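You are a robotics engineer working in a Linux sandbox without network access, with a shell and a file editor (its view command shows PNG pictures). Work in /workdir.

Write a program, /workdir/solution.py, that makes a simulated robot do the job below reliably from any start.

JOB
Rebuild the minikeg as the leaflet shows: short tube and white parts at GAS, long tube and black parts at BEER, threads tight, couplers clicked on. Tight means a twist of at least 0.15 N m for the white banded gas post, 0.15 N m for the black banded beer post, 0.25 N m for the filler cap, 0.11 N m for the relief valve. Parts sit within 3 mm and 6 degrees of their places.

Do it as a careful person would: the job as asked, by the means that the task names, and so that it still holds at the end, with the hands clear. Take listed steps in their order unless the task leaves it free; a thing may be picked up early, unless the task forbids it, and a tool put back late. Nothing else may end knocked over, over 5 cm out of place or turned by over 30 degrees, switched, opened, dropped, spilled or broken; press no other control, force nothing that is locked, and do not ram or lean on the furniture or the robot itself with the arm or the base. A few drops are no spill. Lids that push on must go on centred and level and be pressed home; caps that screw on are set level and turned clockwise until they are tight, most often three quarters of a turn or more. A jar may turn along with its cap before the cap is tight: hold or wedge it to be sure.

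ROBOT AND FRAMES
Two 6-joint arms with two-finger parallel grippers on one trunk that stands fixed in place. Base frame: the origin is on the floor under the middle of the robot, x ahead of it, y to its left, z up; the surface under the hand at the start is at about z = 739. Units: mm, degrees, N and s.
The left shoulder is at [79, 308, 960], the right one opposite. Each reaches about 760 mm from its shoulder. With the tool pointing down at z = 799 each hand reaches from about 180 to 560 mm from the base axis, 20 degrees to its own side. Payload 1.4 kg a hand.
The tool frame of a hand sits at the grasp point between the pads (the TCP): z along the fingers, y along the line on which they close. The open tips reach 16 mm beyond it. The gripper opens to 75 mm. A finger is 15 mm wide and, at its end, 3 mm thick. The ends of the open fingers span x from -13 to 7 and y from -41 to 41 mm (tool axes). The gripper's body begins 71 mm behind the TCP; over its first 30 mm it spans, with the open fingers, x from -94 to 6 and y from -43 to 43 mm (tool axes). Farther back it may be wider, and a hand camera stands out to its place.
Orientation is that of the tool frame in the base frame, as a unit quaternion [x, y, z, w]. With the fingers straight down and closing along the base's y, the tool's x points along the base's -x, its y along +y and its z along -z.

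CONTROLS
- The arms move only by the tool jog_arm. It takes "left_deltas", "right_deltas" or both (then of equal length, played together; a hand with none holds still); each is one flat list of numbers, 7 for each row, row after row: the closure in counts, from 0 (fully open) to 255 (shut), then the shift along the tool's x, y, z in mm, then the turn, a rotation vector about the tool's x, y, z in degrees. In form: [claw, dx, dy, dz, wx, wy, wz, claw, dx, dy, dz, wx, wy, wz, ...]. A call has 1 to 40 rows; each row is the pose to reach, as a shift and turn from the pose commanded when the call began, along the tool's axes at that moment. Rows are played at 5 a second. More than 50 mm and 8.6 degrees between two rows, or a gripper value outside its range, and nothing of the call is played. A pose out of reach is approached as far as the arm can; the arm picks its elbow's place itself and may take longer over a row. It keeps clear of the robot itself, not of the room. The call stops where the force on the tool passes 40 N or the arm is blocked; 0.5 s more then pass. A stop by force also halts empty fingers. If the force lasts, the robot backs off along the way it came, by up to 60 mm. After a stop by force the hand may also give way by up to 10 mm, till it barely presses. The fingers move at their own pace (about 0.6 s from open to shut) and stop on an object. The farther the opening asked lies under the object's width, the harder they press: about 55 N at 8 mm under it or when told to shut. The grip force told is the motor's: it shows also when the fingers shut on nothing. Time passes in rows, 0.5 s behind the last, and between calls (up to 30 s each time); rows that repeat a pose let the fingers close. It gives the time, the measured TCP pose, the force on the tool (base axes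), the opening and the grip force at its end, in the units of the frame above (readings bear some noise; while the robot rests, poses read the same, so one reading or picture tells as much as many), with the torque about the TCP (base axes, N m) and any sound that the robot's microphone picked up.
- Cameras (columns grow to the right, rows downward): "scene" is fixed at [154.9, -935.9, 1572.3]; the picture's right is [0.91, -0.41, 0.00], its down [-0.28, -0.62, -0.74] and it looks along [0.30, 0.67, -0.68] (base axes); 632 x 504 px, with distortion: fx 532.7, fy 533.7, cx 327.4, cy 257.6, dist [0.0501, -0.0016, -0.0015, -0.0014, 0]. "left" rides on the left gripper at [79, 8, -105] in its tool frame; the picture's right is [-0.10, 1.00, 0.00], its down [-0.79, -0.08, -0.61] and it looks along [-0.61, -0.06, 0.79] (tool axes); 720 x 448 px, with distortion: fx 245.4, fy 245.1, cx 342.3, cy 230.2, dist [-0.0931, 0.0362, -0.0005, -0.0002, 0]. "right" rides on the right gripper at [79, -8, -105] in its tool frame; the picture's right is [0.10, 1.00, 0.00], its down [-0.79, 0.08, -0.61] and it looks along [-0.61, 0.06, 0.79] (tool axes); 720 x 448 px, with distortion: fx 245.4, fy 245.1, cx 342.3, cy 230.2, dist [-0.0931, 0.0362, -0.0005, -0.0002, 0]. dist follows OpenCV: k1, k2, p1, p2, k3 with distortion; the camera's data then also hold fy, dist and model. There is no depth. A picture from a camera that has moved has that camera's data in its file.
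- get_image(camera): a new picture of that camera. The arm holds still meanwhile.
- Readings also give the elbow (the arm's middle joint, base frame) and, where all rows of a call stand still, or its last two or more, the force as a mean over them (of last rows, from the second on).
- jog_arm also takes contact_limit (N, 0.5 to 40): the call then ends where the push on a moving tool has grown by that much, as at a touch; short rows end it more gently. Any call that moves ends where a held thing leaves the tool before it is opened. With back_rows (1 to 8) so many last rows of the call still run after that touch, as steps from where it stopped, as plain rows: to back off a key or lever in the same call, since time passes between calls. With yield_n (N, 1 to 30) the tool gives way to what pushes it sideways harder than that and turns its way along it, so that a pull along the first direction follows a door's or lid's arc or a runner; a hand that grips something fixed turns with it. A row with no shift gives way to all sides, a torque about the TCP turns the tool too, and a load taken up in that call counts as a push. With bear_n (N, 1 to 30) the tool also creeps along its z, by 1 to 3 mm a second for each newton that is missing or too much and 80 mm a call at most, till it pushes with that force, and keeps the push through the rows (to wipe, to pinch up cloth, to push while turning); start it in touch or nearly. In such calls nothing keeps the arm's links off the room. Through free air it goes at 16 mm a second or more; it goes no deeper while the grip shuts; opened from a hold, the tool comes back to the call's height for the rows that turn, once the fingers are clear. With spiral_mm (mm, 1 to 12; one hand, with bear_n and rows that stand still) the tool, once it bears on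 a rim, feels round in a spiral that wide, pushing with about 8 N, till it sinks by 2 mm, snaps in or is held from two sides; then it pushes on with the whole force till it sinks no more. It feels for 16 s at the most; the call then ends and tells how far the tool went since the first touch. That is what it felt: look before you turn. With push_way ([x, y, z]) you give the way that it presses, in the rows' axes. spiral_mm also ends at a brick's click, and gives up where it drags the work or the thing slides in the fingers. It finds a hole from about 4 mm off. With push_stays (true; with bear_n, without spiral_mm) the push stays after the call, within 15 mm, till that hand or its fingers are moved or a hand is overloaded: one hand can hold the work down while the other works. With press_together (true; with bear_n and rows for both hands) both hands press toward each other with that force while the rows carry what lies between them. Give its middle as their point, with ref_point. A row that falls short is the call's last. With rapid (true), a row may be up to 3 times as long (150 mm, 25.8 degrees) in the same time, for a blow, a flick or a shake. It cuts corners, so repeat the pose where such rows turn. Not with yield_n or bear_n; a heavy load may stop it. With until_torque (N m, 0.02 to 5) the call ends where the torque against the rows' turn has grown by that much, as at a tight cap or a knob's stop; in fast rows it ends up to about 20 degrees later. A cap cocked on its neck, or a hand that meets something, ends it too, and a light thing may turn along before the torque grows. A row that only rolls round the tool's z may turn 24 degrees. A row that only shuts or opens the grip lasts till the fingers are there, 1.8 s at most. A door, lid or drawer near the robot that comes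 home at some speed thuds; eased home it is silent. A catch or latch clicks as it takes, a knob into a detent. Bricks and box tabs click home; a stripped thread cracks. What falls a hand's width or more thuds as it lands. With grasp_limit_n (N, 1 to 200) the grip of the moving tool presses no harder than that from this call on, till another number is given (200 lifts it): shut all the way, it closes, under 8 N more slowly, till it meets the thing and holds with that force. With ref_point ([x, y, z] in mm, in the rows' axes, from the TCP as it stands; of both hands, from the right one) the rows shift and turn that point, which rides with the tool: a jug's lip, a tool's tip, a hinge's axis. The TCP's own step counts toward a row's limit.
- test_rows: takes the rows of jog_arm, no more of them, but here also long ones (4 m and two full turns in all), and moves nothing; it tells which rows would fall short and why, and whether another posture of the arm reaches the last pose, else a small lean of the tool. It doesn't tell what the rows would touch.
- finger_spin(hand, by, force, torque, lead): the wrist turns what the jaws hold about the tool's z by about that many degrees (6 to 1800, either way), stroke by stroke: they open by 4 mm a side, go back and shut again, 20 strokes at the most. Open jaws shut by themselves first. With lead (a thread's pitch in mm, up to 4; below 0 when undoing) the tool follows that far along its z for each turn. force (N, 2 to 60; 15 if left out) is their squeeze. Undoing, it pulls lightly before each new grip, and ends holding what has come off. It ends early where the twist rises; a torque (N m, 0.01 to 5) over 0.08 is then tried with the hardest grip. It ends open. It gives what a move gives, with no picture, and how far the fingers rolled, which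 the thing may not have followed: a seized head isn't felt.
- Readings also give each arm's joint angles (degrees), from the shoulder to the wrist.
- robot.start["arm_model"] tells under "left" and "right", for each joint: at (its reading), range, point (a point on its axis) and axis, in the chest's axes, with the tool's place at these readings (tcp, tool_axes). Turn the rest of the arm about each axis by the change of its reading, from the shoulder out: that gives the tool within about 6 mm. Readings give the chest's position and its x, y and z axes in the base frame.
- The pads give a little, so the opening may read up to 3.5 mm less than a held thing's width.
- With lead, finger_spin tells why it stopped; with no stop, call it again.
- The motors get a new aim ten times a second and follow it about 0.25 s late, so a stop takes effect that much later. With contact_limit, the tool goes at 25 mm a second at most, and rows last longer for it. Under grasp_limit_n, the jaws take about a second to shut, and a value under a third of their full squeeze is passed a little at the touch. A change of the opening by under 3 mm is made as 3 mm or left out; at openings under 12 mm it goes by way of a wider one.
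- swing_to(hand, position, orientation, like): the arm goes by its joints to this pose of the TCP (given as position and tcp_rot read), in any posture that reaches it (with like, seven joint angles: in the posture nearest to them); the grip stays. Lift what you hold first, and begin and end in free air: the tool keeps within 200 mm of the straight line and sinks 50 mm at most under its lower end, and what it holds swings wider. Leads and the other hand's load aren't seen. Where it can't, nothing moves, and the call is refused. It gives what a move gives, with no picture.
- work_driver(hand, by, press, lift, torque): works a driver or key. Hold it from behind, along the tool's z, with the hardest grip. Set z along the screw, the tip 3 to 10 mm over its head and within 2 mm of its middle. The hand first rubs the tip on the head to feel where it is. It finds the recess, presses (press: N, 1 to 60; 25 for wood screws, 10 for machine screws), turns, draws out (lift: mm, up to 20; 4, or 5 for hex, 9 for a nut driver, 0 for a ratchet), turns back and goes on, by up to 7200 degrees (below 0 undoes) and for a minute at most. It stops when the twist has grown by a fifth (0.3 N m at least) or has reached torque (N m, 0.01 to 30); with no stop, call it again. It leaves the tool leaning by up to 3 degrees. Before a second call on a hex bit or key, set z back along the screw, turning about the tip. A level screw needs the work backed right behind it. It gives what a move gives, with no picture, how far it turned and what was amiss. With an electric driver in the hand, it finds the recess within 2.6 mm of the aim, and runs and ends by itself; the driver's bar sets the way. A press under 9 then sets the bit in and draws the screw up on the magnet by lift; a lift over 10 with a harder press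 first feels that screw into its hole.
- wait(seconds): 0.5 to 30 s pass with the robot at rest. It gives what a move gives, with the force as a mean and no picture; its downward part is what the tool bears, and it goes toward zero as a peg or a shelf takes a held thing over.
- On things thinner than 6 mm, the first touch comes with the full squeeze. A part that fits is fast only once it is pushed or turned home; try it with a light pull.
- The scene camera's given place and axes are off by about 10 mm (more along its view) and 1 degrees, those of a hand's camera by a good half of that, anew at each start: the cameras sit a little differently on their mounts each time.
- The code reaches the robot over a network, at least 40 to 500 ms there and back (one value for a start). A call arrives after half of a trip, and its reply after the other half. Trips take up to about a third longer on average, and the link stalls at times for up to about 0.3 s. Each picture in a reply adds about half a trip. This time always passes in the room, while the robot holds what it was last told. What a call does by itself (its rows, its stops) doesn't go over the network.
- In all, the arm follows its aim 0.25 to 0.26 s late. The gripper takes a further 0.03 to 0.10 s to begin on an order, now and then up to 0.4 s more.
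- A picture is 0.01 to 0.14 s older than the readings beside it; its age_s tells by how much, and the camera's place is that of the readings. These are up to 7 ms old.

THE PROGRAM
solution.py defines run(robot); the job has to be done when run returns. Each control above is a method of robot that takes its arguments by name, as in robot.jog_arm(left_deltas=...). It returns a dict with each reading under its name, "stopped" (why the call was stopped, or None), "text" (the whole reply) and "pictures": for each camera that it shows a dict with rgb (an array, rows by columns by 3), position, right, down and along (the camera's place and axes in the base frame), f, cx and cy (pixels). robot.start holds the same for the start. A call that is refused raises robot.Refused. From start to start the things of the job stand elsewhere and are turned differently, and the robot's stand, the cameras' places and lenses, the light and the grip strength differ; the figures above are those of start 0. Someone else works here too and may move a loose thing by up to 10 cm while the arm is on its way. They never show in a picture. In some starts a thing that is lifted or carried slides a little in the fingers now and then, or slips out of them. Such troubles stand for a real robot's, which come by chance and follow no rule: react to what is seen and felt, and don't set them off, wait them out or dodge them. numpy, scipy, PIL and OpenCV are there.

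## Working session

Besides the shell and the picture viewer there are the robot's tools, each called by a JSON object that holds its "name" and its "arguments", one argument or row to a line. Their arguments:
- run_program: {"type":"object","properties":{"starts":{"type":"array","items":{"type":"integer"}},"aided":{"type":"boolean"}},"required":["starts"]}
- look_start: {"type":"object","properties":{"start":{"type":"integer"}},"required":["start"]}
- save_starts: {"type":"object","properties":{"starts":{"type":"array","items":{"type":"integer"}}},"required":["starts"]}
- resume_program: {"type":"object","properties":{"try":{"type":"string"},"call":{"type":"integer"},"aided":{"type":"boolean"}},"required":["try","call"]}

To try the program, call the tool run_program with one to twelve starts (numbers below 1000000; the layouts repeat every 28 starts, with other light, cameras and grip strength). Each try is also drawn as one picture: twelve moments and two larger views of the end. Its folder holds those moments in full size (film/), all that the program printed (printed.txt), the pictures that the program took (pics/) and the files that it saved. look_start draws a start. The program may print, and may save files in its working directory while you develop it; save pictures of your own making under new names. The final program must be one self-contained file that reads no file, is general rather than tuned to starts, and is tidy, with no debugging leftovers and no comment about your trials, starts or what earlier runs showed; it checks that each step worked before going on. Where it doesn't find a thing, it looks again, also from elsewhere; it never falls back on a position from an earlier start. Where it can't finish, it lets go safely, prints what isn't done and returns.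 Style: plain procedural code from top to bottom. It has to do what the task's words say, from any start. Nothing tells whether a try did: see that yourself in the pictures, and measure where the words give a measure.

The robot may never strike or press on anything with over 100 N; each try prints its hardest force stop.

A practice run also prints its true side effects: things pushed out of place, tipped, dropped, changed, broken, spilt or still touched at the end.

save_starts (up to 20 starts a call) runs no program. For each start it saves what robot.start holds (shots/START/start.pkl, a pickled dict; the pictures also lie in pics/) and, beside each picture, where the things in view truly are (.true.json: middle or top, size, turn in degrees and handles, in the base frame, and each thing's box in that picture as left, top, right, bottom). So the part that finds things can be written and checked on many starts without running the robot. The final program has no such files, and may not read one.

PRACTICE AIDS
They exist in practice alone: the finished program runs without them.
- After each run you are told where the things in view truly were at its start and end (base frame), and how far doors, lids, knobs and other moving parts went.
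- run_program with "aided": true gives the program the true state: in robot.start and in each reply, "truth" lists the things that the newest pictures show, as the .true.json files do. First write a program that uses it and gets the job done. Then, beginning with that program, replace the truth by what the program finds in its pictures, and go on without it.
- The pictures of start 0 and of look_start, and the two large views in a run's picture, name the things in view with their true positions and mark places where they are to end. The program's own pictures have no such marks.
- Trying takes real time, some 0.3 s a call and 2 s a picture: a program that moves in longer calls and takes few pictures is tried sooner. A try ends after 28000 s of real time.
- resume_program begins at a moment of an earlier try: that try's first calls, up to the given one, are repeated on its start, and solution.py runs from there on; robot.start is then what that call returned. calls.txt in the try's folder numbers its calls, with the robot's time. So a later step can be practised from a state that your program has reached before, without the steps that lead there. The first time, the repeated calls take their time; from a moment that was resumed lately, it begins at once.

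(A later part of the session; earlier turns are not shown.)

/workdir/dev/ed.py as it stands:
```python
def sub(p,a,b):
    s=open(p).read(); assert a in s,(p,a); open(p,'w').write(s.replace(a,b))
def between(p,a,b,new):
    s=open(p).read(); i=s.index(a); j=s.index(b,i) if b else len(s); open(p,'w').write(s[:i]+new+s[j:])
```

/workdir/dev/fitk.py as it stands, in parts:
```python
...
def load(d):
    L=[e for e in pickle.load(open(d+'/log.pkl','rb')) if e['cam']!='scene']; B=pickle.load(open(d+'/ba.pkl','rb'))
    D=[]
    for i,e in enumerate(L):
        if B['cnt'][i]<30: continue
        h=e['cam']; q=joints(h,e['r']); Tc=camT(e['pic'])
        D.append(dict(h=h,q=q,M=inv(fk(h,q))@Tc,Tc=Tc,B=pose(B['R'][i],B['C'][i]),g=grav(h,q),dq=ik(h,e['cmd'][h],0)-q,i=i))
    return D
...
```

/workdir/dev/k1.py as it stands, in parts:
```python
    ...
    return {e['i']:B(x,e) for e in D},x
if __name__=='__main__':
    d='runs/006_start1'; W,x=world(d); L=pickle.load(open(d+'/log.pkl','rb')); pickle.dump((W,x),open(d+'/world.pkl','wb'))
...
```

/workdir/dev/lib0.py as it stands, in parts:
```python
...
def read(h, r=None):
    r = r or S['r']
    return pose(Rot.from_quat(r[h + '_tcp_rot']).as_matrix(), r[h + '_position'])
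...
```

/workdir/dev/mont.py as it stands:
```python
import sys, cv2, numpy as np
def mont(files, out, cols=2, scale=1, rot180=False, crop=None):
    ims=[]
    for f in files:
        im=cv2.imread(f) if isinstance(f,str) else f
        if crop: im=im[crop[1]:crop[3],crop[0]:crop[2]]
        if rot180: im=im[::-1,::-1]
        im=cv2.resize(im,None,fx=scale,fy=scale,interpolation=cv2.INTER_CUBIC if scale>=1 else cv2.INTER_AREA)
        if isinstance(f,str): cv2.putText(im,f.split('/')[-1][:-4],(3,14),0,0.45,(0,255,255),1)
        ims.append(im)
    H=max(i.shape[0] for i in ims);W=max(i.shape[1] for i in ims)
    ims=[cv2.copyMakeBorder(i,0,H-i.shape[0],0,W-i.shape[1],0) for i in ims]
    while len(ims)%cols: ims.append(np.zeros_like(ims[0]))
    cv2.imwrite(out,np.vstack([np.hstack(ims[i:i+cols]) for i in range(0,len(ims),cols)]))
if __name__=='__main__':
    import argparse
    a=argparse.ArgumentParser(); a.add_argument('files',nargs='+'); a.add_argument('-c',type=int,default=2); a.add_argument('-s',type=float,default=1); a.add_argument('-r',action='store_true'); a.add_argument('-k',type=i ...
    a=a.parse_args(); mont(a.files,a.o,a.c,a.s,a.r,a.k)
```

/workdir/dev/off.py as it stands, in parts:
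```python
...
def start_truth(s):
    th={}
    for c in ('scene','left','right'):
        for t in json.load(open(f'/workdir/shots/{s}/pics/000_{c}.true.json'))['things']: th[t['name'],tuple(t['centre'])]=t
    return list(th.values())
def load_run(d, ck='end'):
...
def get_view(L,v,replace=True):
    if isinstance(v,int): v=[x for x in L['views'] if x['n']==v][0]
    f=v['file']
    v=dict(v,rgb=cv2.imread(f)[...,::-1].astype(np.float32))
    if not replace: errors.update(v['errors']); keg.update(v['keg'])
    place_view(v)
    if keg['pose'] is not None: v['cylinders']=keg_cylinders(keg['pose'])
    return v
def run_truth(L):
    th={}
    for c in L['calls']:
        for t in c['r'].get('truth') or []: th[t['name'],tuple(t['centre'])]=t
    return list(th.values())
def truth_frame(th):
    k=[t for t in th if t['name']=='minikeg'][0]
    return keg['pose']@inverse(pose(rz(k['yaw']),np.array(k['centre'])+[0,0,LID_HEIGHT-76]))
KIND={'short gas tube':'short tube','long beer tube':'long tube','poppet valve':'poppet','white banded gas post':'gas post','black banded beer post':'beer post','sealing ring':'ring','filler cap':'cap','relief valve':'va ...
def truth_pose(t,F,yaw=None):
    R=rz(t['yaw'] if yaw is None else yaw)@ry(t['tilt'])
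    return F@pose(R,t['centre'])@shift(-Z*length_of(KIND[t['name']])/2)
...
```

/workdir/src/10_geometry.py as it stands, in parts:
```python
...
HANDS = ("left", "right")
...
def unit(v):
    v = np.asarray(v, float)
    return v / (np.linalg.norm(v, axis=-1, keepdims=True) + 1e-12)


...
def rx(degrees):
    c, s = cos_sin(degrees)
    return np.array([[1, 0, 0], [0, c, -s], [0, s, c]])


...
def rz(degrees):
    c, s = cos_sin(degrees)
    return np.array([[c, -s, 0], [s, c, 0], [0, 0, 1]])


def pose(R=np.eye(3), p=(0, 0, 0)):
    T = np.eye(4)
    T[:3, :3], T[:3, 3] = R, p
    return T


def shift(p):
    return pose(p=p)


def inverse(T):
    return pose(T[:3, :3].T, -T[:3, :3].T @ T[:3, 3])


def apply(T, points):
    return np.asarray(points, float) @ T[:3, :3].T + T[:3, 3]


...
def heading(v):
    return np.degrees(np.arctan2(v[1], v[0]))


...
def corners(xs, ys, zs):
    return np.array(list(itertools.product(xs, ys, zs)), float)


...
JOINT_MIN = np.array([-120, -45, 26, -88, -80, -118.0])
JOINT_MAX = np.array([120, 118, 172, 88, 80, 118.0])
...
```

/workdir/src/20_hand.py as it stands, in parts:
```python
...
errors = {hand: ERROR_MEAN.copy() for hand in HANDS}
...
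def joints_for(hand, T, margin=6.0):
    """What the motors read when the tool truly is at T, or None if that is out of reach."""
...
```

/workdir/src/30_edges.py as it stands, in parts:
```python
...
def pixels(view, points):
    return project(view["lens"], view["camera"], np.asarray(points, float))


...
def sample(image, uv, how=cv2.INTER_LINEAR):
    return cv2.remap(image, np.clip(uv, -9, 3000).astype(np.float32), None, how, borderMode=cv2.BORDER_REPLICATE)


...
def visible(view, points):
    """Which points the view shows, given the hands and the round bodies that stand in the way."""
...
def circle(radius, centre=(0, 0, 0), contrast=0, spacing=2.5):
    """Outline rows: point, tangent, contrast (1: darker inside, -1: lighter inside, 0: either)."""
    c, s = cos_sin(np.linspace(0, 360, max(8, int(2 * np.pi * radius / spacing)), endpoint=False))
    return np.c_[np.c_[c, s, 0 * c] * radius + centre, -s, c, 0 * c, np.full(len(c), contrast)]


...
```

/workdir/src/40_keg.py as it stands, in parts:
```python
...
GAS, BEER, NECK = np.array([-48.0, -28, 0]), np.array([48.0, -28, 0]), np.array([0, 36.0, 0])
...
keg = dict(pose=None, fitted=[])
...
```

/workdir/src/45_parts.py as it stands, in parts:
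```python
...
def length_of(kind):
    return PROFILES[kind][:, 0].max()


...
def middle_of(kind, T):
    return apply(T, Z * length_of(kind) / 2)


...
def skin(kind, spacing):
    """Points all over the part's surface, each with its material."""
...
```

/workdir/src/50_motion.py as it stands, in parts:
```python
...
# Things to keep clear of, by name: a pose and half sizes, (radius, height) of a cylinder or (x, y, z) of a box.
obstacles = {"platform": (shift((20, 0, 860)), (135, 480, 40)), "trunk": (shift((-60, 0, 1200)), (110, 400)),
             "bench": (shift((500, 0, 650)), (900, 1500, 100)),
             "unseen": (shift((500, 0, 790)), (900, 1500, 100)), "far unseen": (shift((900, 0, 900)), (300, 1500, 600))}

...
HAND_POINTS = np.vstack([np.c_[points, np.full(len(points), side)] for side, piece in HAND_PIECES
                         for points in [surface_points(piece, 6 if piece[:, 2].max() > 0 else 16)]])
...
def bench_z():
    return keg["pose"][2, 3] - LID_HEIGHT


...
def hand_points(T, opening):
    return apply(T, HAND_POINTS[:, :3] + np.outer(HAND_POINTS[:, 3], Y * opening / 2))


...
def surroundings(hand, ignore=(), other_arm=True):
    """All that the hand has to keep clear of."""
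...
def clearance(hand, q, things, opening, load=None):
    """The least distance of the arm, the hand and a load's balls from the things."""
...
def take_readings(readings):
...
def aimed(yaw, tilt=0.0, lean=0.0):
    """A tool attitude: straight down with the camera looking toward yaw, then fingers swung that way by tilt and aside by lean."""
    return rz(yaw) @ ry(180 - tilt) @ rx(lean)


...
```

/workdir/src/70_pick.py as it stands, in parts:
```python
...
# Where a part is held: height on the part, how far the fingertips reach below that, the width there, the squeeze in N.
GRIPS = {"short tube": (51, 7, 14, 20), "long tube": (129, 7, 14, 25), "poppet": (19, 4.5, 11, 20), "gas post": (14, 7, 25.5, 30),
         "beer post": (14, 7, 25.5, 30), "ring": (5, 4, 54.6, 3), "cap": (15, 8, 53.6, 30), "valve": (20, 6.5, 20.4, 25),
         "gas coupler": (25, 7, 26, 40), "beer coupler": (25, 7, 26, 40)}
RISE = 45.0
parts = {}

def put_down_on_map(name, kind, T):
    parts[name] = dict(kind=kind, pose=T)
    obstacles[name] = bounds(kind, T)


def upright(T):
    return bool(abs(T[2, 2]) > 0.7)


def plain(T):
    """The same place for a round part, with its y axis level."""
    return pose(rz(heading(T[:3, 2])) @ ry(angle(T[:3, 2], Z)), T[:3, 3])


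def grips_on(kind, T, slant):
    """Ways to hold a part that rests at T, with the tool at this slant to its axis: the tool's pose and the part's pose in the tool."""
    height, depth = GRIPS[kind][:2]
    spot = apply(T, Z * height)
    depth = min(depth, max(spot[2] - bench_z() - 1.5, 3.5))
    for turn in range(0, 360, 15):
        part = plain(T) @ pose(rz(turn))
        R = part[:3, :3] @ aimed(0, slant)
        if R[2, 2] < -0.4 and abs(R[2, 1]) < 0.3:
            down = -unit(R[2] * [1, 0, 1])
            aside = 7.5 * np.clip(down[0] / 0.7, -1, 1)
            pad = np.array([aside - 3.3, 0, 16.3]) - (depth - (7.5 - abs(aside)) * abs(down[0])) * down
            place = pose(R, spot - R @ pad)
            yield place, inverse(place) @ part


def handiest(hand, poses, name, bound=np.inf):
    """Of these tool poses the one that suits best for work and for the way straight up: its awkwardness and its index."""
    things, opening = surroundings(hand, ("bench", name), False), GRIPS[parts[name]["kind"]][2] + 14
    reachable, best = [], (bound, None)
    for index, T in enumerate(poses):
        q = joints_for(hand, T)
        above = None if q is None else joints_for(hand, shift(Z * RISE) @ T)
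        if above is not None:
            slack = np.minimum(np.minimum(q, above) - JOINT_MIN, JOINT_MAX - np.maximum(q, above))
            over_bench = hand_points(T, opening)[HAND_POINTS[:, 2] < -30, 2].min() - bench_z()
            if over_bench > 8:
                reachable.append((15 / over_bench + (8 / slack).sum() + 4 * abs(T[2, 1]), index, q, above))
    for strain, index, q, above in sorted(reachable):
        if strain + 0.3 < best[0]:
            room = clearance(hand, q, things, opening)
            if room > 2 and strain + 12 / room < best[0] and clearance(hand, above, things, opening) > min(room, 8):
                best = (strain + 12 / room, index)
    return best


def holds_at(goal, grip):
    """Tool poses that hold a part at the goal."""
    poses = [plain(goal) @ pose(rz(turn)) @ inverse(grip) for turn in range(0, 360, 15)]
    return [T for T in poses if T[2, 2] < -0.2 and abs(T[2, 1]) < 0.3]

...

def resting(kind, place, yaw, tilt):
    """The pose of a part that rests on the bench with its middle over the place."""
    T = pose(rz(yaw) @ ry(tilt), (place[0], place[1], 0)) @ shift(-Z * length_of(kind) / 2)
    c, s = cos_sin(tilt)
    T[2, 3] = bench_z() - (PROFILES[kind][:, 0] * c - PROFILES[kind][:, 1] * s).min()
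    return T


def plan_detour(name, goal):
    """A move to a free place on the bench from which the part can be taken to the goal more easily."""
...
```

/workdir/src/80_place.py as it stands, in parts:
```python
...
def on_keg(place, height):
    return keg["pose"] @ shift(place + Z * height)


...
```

View /workdir/tmp/a.png

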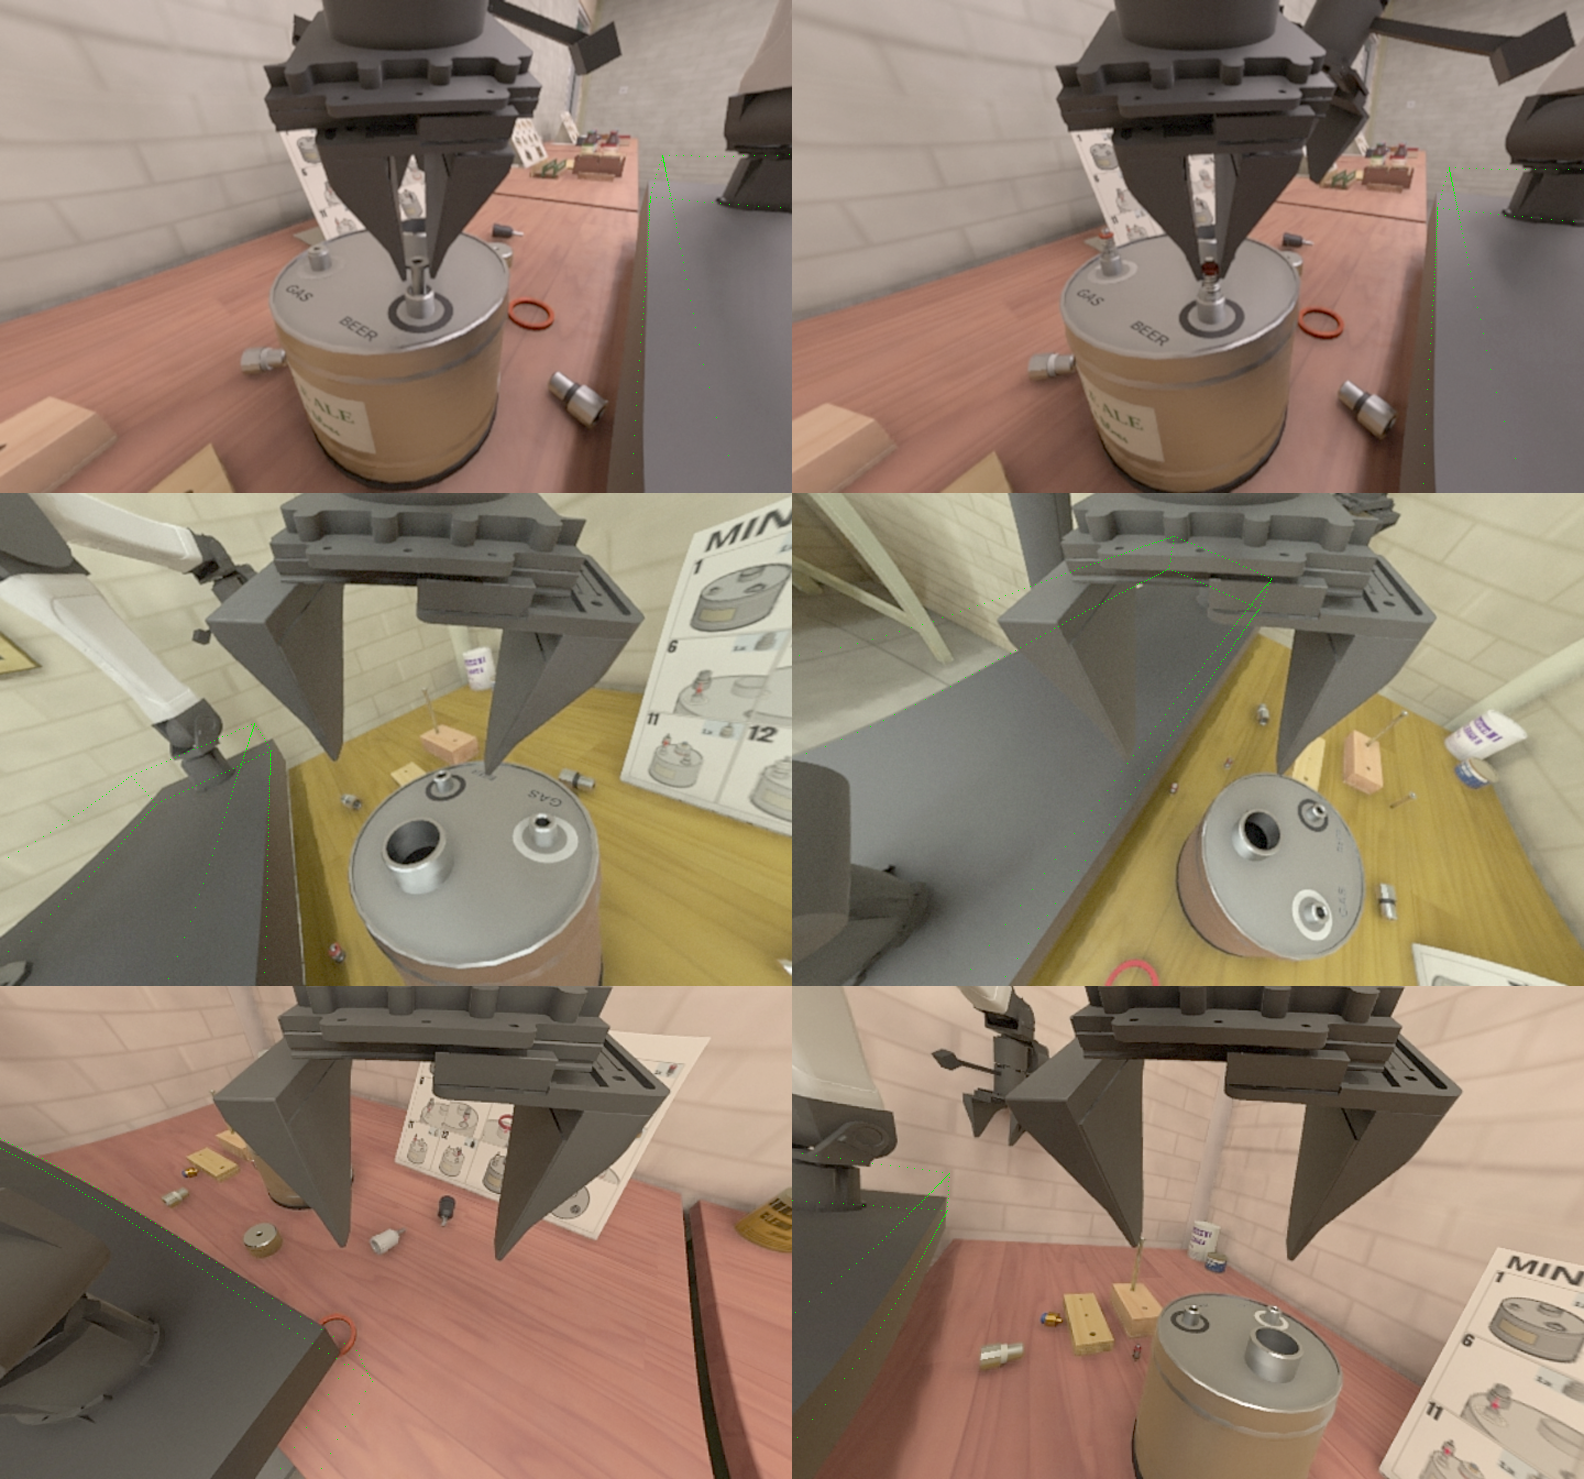

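```bash
cd /workdir; cat > dev/v5.py <<'E'
exec(open('/workdir/dev/off.py').read())
for d in sys.argv[1:]:
    L=load_run(d)
    V=[get_view(L,v) for v in L['views'] if v['name']!='scene']
    xs,zs=np.arange(110,190,1.),np.arange(750,920,1.)
    S=np.zeros((len(xs),len(zs)));N=S.copy()
    for v in V:
        g=cv2.GaussianBlur(np.log(v['rgb']+10),(0,0),1); m=np.hypot(cv2.Sobel(g,-1,1,0),cv2.Sobel(g,-1,0,1)).mean(2); m=m/(m+.3)
        for y in range(-400,401,25):
            P=corners(xs,[y],zs); s=visible(v,P).reshape(S.shape)
            S+=s*sample(m,pixels(v,P).reshape(S.shape+(2,))); N+=s
    S/=N+5
    pk=(S==cv2.dilate(S,np.ones((15,15))))
    print(d,bench_z(),[(xs[i],zs[j],round(S[i,j],2)) for i,j in sorted(zip(*np.nonzero(pk)),key=lambda a:-S[a])[:5]])
    cv2.imwrite(f'tmp/p_{d}.png',cv2.resize((S.T[::-1]/S.max()*255).astype(np.uint8),None,fx=3,fy=3))
mont([f'tmp/p_{d}.png' for d in sys.argv[1:]],'tmp/a.png',5)
E
OMP_NUM_THREADS=1 python3 dev/v5.py 012_start4 012_start7 012_start10 012_start1 012_start3 | sed 's/np.float64//g'
```

```text
012_start4 743.4021446518926 [((160.0), (859.0), (0.59)), ((172.0), (750.0), (0.53)), ((175.0), (811.0), (0.53)), ((176.0), (778.0), (0.48)), ((141.0), (779.0), (0.44))]
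012_start7 737.7667327302863 [((164.0), (753.0), (0.54)), ((186.0), (809.0), (0.53)), ((171.0), (855.0), (0.51)), ((168.0), (775.0), (0.5)), ((189.0), (750.0), (0.48))]
012_start10 742.7044948470451 [((162.0), (859.0), (0.63)), ((157.0), (791.0), (0.56)), ((187.0), (750.0), (0.55)), ((173.0), (803.0), (0.55)), ((180.0), (779.0), (0.44))]
012_start1 739.0907908848936 [((149.0), (854.0), (0.72)), ((149.0), (790.0), (0.68)), ((133.0), (917.0), (0.41)), ((114.0), (911.0), (0.39)), ((154.0), (919.0), (0.38))]
012_start3 732.5634138294847 [((166.0), (853.0), (0.59)), ((168.0), (791.0), (0.59)), ((165.0), (750.0), (0.45)), ((189.0), (750.0), (0.44)), ((182.0), (765.0), (0.43))]
```

View /workdir/tmp/a.png

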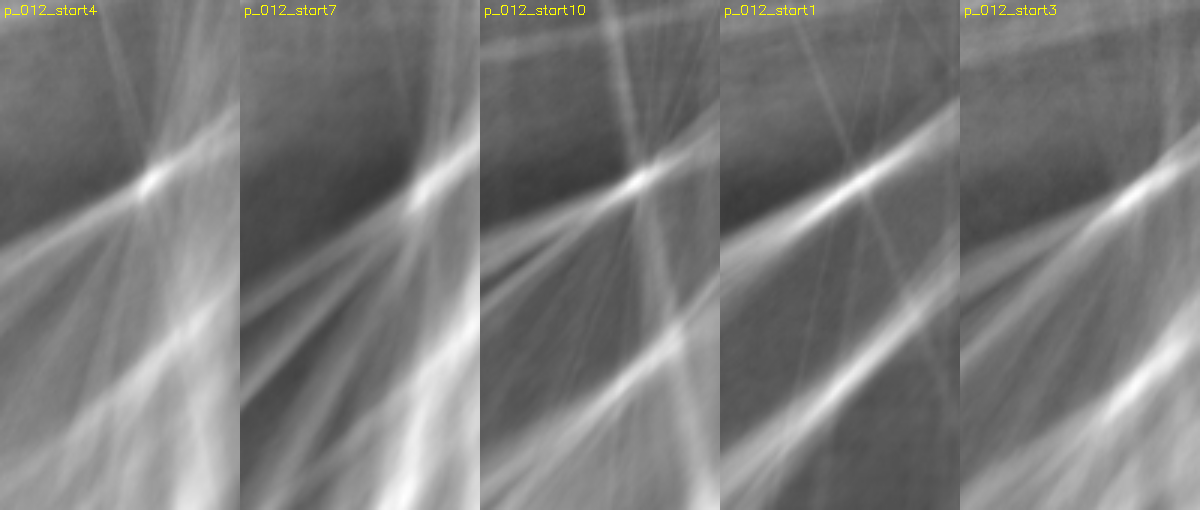

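```bash
cd /workdir; cat > dev/r2.py <<'E'
exec(open('/workdir/dev/off.py').read())
for s in range(1,13):
    L=load_run('012_start%d'%s); th=run_truth(L); F=truth_frame(th)
    k=[t for t in th if t['name']=='minikeg'][0]
    print(s,apply(F,k['centre'])-k['centre'],round(heading(F[:3,0]),2),errors['left'][2],errors['right'][2])
for s in range(28):
    for t in start_truth(s):
        if t['name'] in KIND and t['centre'][0]<235: print(s,t['name'],t['centre'],t['yaw'],t['tilt'])
print([len([t for t in start_truth(s) if t['name'] in KIND]) for s in range(28)])
E
OMP_NUM_THREADS=1 python3 dev/r2.py
```

```text
1 [-8.66  2.36  0.09] 0.89 [ 0.59  2.75 -0.01 -0.15 -1.06  0.  ] [-0.59 -2.75  0.01 -0.04 -0.51  0.  ]
2 [-1.28 -7.98  0.05] -0.95 [-1.69 -0.17  0.51  0.13 -1.36 -0.  ] [ 1.69  0.17 -0.51 -0.17 -0.87 -0.  ]
3 [ 8.68  6.4  -0.44] 0.78 [ 1.92  1.38 -0.38 -0.3  -0.94  0.  ] [-1.92 -1.38  0.38 -0.08 -1.01  0.  ]
4 [-4.29  4.12  1.4 ] 1.0 [ 0.74  0.38 -1.55 -0.35 -0.63  0.  ] [-0.74 -0.38  1.55 -0.2  -1.    0.  ]
5 [-4.77 -3.69  2.07] -0.92 [-1.71  2.8   0.3   0.21 -1.1  -0.  ] [ 1.71 -2.8  -0.3   0.   -1.15 -0.  ]
6 [-12.88   1.07   0.6 ] 0.71 [-0.25  1.01  0.94  0.21 -0.68 -0.  ] [ 0.25 -1.01 -0.94 -0.21 -0.66  0.  ]
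7 [ 8.23 -4.53  0.77] -1.42 [-2.09  2.78  0.93  0.32 -0.61 -0.  ] [ 2.09 -2.78 -0.93 -0.02 -1.37 -0.  ]
8 [-0.67  9.58  3.21] 1.04 [ 1.69  2.41  0.44 -0.1  -1.7   0.  ] [-1.69 -2.41 -0.44 -0.09 -1.04  0.  ]
9 [-10.33  -6.02   2.02] -0.51 [-1.07  0.67  1.24 -0.19 -0.95 -0.  ] [ 1.07 -0.67 -1.24 -0.06 -0.3  -0.  ]
10 [1.54 4.43 1.7 ] 0.85 [ 0.1   0.25  1.35 -0.27 -1.07 -0.  ] [-0.1  -0.25 -1.35 -0.14 -0.38  0.  ]
11 [-11.29   7.65   4.88] 1.58 [ 1.39  4.44 -2.46  0.16 -0.35  0.  ] [-1.39 -4.44  2.46  0.02 -1.19  0.  ]
12 [-9.26 -4.24 -0.25] -0.77 [-1.45  0.99 -0.25 -0.23 -0.9  -0.  ] [ 1.45 -0.99  0.25 -0.11 -1.04 -0.  ]
3 white banded gas post [194.0, 382.0, 746.0] -90.0 90
3 relief valve [234.0, 245.0, 744.0] 179.0 90
4 black banded beer post [187.0, 10.0, 755.0] -20.0 90
6 relief valve [200.0, 252.0, 746.0] -6.0 90
7 poppet valve [180.0, -55.0, 751.0] 39.0 0
8 sealing ring [222.0, -229.0, 742.0] 130.0 0
8 white banded gas post [200.0, 62.0, 751.0] -29.0 90
10 poppet valve [159.0, -70.0, 755.0] -22.0 0
10 sealing ring [184.0, -393.0, 745.0] -26.0 0
10 black banded beer post [153.0, -130.0, 754.0] 115.0 90
14 white banded gas post [225.0, 81.0, 749.0] -115.0 90
24 relief valve [225.0, 312.0, 751.0] 62.0 90
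25 white banded gas post [228.0, 45.0, 749.0] -96.0 90
[11, 11, 10, 11, 11, 11, 11, 11, 11, 11, 11, 11, 11, 10, 11, 11, 11, 11, 11, 10, 11, 11, 10, 11, 11, 11, 11, 10]
```

```bash
cd /workdir; cat dev/p1.py; python3 - <<'E'
import sys
exec(open('/workdir/dev/off.py').read())
for s in (0,1,2,3,9,13,22):
    print(s,[(t['name'],t['centre'],t['size'],t['yaw'],t['tilt']) for t in start_truth(s) if t['name'] not in KIND and t['name']!='minikeg'])
import collections
c=collections.Counter((t['name'],t['tilt'],round(t['centre'][2]-[k for k in start_truth(s) if k['name']=='minikeg'][0]['centre'][2]+76)) for s in range(28) for t in start_truth(s))
for k in sorted(c): print(k,c[k])
E
```

```text
exec(open('/workdir/dev/off.py').read())
print(len(HAND_POINTS))
def boxpts(T,half):
    C=corners(*[(-h,h) for h in half]); return apply(T,np.vstack([line(a,b,0,6)[:,:3] for a,b in itertools.combinations(C,2) if (a==b).sum()==2]))
ims=[]
for s in (7,8,0,10):
    st=pickle.load(open(f'shots/{s}/start.pkl','rb')); v=make_view('scene',st['pictures']['scene'],{h:read_joints(h,st) for h in HANDS},{h:75 for h in HANDS})
    sets=[boxpts(*obstacles['platform']),np.vstack([arm_balls(h,v['q'][h])[:,:3] for h in HANDS])]
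    for t in start_truth(s):
        if t['name']=='leaflet': sets.append(boxpts(pose(rz(t['yaw']),t['centre']),np.array(t['size'])/2))
    ims.append(overlay(v,sets,None,0,2))
mont(ims,'tmp/a.png',2,.5)
0 [('parts block', [424.0, 135.0, 748.0], [140.0, 50.0, 18.0], -93.0, 0), ('tube rack', [548.0, 171.0, 757.0], [120.0, 60.0, 36.0], -81.0, 0)]
1 [('parts block', [427.0, 195.0, 748.0], [140.0, 50.0, 18.0], -90.0, 0), ('tube rack', [601.0, 179.0, 757.0], [120.0, 60.0, 36.0], -79.0, 0)]
2 [('parts block', [486.0, 137.0, 752.0], [140.0, 50.0, 18.0], -94.0, 0)]
3 [('parts block', [369.0, 237.0, 742.0], [140.0, 50.0, 18.0], -90.0, 0), ('tube rack', [454.0, 312.0, 751.0], [120.0, 60.0, 36.0], -97.0, 0)]
9 [('parts block', [434.0, 184.0, 744.0], [140.0, 50.0, 18.0], -88.0, 0), ('tube rack', [531.0, 185.0, 753.0], [120.0, 60.0, 36.0], -103.0, 0)]
13 [('parts block', [479.0, 119.0, 757.0], [140.0, 50.0, 18.0], -82.0, 0)]
22 [('parts block', [415.0, 259.0, 739.0], [140.0, 50.0, 18.0], -84.0, 0), ('tube rack', [522.0, 303.0, 748.0], [120.0, 60.0, 36.0], -86.0, 0)]
('beer coupler', 94, 13) 6
('beer coupler', 94, 14) 22
('black banded beer post', 90, 12) 6
('black banded beer post', 90, 13) 22
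('filler cap', 0, 14) 28
('gas coupler', 94, 13) 6
('gas coupler', 94, 14) 22
('leaflet', 0, 133) 5
('long beer tube', 0, 71) 28
('minikeg', 0, 76) 28
('parts block', 0, 9) 28
('poppet valve', 0, 13) 19
('poppet valve', 0, 14) 31
('poppet valve', 90, 6) 1
('relief valve', 90, 10) 17
('relief valve', 90, 11) 11
('sealing ring', 0, 4) 28
('short gas tube', 0, 26) 27
('short gas tube', 87, 5) 1
('tube rack', 0, 18) 21
('white banded gas post', 90, 12) 6
('white banded gas post', 90, 13) 22
```

```bash
cd /workdir; python3 - <<'E'
exec(open('dev/ed.py').read())
sub('src/50_motion.py','"platform": (shift((20, 0, 860)), (135, 480, 40))','"platform": (shift((30, 0, 829)), (132, 483, 33))')
between('src/70_pick.py','def grips_on(','def resting(','''def grips_on(kind, T, slant):
    """Ways to hold a part that rests at T, with the tool at this slant to its axis or, with no slant, by its two ends.

    Each has the tool's pose, the part's pose in the tool, the point between the pads in the tool, and the part's width there.
    """
    height, depth, width, _ = GRIPS[kind]
    if slant is None:
        height, width = length_of(kind) / 2, length_of(kind)
    spot = apply(T, Z * height)
    for turn, attitude in itertools.product(range(0, 360, 15), (rx(90), rx(-90)) if slant is None else [aimed(0, slant)]):
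        part = plain(T) @ pose(rz(turn))
        R = part[:3, :3] @ attitude
        reach = min(depth, spot[2] - bench_z() - 1.5 - abs(R[2, 1]) * (width / 2 + 10))
        if R[2, 2] < -0.4 and abs(R[2, 1]) < (0.3 if reach > 3.5 else 0.1):
            down = -unit(R[2] * [1, 0, 1])
            aside = 7.5 * np.clip(down[0] / 0.7, -1, 1)
            pad = np.array([aside - 3.3, 0, 16.3]) - (max(reach, 3.5) - (7.5 - abs(aside)) * abs(down[0])) * down
            place = pose(R, spot - R @ pad)
            yield dict(tool=place, grip=inverse(place) @ part, pad=pad, width=width, slant=slant)


def backed(T, distance=RISE):
    """Where the tool comes from: along its fingers near the bench, from above elsewhere."""
    return T @ shift(-Z * distance) if T[2, 3] < bench_z() + 90 else shift(Z * distance) @ T


def handiest(hand, poses, name, opening, bound=np.inf):
    """Of these tool poses the one that suits best for work and for the way there: its awkwardness and its index."""
    things = surroundings(hand, ("bench", name), False)
    reachable, best = [], (bound, None)
    for index, T in enumerate(poses):
        q = joints_for(hand, T)
        above = None if q is None else joints_for(hand, backed(T))
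        if above is not None:
            slack = np.minimum(np.minimum(q, above) - JOINT_MIN, JOINT_MAX - np.maximum(q, above))
            over_bench = hand_points(T, opening)[HAND_POINTS[:, 2] < -30, 2].min() - bench_z()
            if over_bench > 8:
                reachable.append((15 / over_bench + (8 / slack).sum() + 4 * abs(T[2, 1]), index, q, above))
    for strain, index, q, above in sorted(reachable):
        if strain + 0.3 < best[0]:
            room = clearance(hand, q, things, opening)
            if room > 2 and strain + 12 / room < best[0] and clearance(hand, above, things, opening) > min(room, 8):
                best = (strain + 12 / room, index)
    return best


def holds_at(goal, grip):
    """Tool poses that hold a part at the goal."""
    poses = [plain(goal) @ pose(rz(turn)) @ inverse(grip) for turn in range(0, 360, 15)]
    return [T for T in poses if T[2, 2] < 0.01 and abs(T[2, 1]) < 0.2]


def plan_move(name, start, goal):
    """The best hand and grip to take a part from start to goal without letting go; the cost is infinite if there is none."""
    kind, best = parts[name]["kind"], dict(cost=np.inf)
    uprights = upright(start) + upright(goal)
    for slant, hand in itertools.product(SLANTS if uprights else SLANTS + (None,), HANDS):
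        cost = 4 if slant is None else abs(slant) / 25 * uprights
        holds = list(grips_on(kind, start, slant)) if cost + 3 < best["cost"] else []
        if holds:
            opening = holds[0]["width"] + SLACK
            taking, pick = handiest(hand, [hold["tool"] for hold in holds], name, opening, best["cost"] - cost - 1.5)
            if pick is not None:
                putting, put = handiest(hand, holds_at(goal, holds[pick]["grip"]), name, opening, best["cost"] - cost - taking)
                if put is not None:
                    best = dict(holds[pick], cost=cost + taking + putting, hand=hand, goal=goal)
    return best


''')
sub('src/70_pick.py','RISE = 45.0\n','SLANTS = (0, 15, -15, 30, -30, 42, -42, 50, -50, 60, -60, 75, -75, 90, -90, 105, -105, 120, -120, -132)\nRISE, SLACK = 45.0, 14.0\n')
E
cat > dev/p2.py <<'E'
exec(open('/workdir/dev/off.py').read())
base=dict(obstacles)
GOAL={'short tube':(GAS,15),'long tube':(BEER,15),'poppet':(GAS,17),'poppet2':(BEER,17),'gas post':(GAS,15),'beer post':(BEER,15),'ring':(NECK,23),'cap':(NECK,23),'valve':(NECK,36),'gas coupler':(GAS,41),'beer coupler':(BEER,41)}
FIT={'gas post':(GAS,13,41),'beer post':(BEER,13,41),'poppet':(GAS,5.6,38),'poppet2':(BEER,5.6,38),'cap':(NECK,27,36),'valve':(NECK,10.4,60),'gas coupler':(GAS,14.7,85)}
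def setup(s):
    th=start_truth(s); k=[t for t in th if t['name']=='minikeg'][0]
    st=pickle.load(open(f'shots/{s}/start.pkl','rb')); take_readings(st)
    keg['pose']=pose(rz(k['yaw']),np.array(k['centre'])+[0,0,53]); keg['fitted']=[]
    obstacles.clear(); obstacles.update(base); parts.clear(); del obstacles['unseen'],obstacles['far unseen']
    obstacles['bench']=(shift((500,0,bench_z()-100)),(900,1500,100))
    for t in th:
        if t['name'] in KIND: k=KIND[t['name']]; put_down_on_map(k+('2' if k in parts else ''),k,truth_pose(t,np.eye(4)))
        elif t['name']!='minikeg': obstacles[t['name']]=(pose(rz(t['yaw']),t['centre']),np.array(t['size'])/2)
if __name__=='__main__':
  for s in eval(sys.argv[1]):
    setup(s); out=[]; t=time.time()
    for name,(place,mouth) in GOAL.items():
        if name not in parts: continue
        o=''
        try:
          for k in range(3):
            plan=plan_move(name,parts[name]['pose'],on_keg(place,mouth))
            if plan['cost']<12: break
            plan=plan_detour(name,on_keg(place,mouth)); o+='D%s%s/%.0f,'%(plan['hand'][0],plan['slant'],plan['cost']); put_down_on_map(name,parts[name]['kind'],plan['goal'])
          o+='%s%s/%.0f'%(plan['hand'][0],plan['slant'],plan['cost'])
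        except Trouble: o+='FAIL'
        out.append(o); del obstacles[name]
        if name in FIT: keg['fitted'].append(FIT[name])
    print(s,'%.0fs'%(time.time()-t),' '.join(out),flush=True)
E
export OMP_NUM_THREADS=1; python3 dev/p2.py "range(0,14)" > tmp/o1 & python3 dev/p2.py "range(14,28)" > tmp/o2; wait; cat tmp/o1 tmp/o2
```

```text
0 4s l-50/8 l30/5 r15/5 l30/6 Dl-90/4,l-50/6 l75/7 r15/5 r0/4 DrNone/8,r-50/8 r-60/12 r60/7
1 13s l42/6 l42/6 FAIL r30/5 l60/6 Dl105/4,l75/7 r0/5 r0/4 l60/8 r-60/6 Dr-105/3,r-60/7
2 2s r42/6 l60/7 r0/4 r75/11 r60/7 r30/6 r30/6 l75/7 r75/8 Dr105/3,r60/6
3 5s l30/5 l30/5 l30/6 l0/4 Dl-90/7,r-50/6 l75/8 r0/3 r0/3 Dl-105/4,l60/8 Dr-90/6,r-60/6 r-50/6
4 20s l30/5 l15/4 l15/6 l30/5 DlNone/9,l-60/6 FAIL r-15/6 r0/4 Dr-90/4,r-50/7 r75/8 r-50/11
5 4s l30/5 l30/5 l30/6 l15/4 Dl120/3,r60/7 r75/9 r0/4 r30/6 DlNone/7,l75/7 r90/8 Dr105/4,r60/6
6 1s l30/5 l30/5 r0/4 l0/4 Dl105/5,l60/6 l75/7 r0/4 r0/3 l60/7 Dr120/3,r75/8 r75/7
7 5s l30/5 l30/5 r-30/9 r0/4 l-50/9 Dl105/6,r-50/6 r0/5 r0/3 DlNone/7,l60/7 Dr-90/5,r-60/7 r-75/8
8 2s l15/4 l42/5 l15/5 l30/5 r75/8 l60/6 r-15/6 r0/4 l-50/9 Dr120/5,l-60/8 r75/7
9 4s l50/7 l30/5 l30/6 l30/6 DrNone/7,r-50/6 l75/7 r0/4 r15/5 DlNone/7,l-50/7 DrNone/7,r-60/6 r-60/6
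10 18s r30/5 l42/5 r15/5 r-30/8 l75/7 FAIL r-15/6 r0/4 Dl120/7,l90/8 Dr90/3,r75/7 r-50/6
11 3s r50/7 Dl60/6,l75/6 r30/6 r50/9 l75/8 r-50/6 r15/5 r15/4 Dl105/5,l75/7 r-75/9 Dr-90/3,l75/10
12 2s l30/6 l50/6 l30/5 l0/5 DrNone/9,l-50/6 l75/7 r0/4 r0/4 l75/7 r75/9 r60/6
13 3s Dl60/11,l60/5 r50/7 r15/4 l-50/7 r-60/7 r30/6 r42/7 r60/7 Dr120/3,r75/7 r-60/6
14 8s l42/6 l30/5 l30/6 l15/5 Dr-90/4,r-60/8 l-50/7 r30/6 l30/6 FAIL r-60/6 r-60/6
15 10s l30/5 l50/6 l30/5 r15/5 l60/6 Dl105/3,r-50/6 r30/6 r30/5 FAIL r-60/6 r75/7
16 1s l42/6 l60/7 l42/8 r30/5 r-50/6 r-50/6 r0/4 r0/4 l75/7 r-60/6 r-60/6
17 2s r50/8 l42/5 l0/4 r15/4 l75/8 l90/12 l30/6 r30/6 Dr-90/5,r75/7 r90/9 r-60/7
18 1s r15/4 l50/6 l42/7 r0/4 r-50/6 l60/6 r15/4 r0/3 l75/8 r-60/6 r-50/6
19 3s l15/4 l30/5 l15/5 r-60/8 l90/10 r0/3 r-15/5 DlNone/7,l-50/7 r-60/8 r-60/6
20 2s l30/5 l42/6 l15/5 l30/6 Dl-90/3,l60/7 r-60/8 r15/5 r0/4 l75/8 r60/7 Dr-120/3,r-75/8
21 1s l30/5 l50/6 l30/8 r30/5 l-50/7 r90/8 l30/6 r30/6 l60/7 r90/8 r75/8
22 2s l15/4 l30/4 l15/5 l-60/8 Dl105/5,l60/6 r30/6 r15/4 l-60/10 r-50/7 r-60/6
23 10s r30/5 Dl60/6,r-50/6 r0/4 r30/5 FAIL r75/7 r15/5 r15/5 Dr105/3,r75/8 DrNone/8,l75/6 r-50/6
24 2s l15/4 l30/5 l15/5 l15/5 l60/7 Dl120/4,r-50/10 r15/4 r15/5 l60/7 r90/9 r90/11
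25 2s r30/5 l50/6 r0/4 l42/7 r-50/7 l60/6 r0/4 r0/3 Dl-105/3,l-50/8 Dr90/3,r75/7 r-50/6
26 2s l15/5 l42/6 l15/4 l30/6 l-60/9 l75/7 r42/8 r-15/6 l75/7 r-60/6 Dr120/3,r75/9
27 2s l15/4 l42/5 l15/5 r-60/8 Dl120/4,r-50/6 r30/6 r30/5 r60/8 Dr105/4,r90/7 r-60/6
```

```bash
cd /workdir; cat > dev/p3.py <<'E'
__name__='x'; exec(open('/workdir/dev/p2.py').read())
ims=[]
for a in sys.argv[1:]:
    s,name=a.split(':'); setup(int(s)); c=middle_of(parts[name]['kind'],parts[name]['pose'])
    im=np.full((400,400,3),255,np.uint8); px=lambda P:np.rint(np.c_[200-(P[:,1]-c[1])*1.3,200-(P[:,0]-c[0])*1.3]).astype(np.int32)
    for n,(T,h) in list(obstacles.items())+[('keg',(keg['pose'],(85,1)))]:
        if n in('bench','trunk'): continue
        P=apply(T,corners(*[(-x,x) for x in h]) if len(h)==3 else np.vstack([circle(h[0],Z*z)[:,:3] for z in (-h[1],h[1])]))
        cv2.polylines(im,[cv2.convexHull(px(P))],True,(0,0,255) if n==name else (0,0,0)); cv2.putText(im,n,tuple(map(int,px(T[None,:3,3])[0])),0,.35,(255,0,0))
        if n in parts:
            for p in px(apply(parts[n]['pose'],skin(parts[n]['kind'],4)[:,:3])): cv2.circle(im,tuple(map(int,p)),0,(0,150,0))
    cv2.putText(im,a+str(c.round()),(3,15),0,.5,(0,0,0)); ims.append(im)
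mont(ims,'tmp/a.png',3)
E
python3 dev/p3.py 1:poppet "4:beer post" "10:beer post" 14:valve 15:valve "23:gas post"
```

```text
(no output)
```

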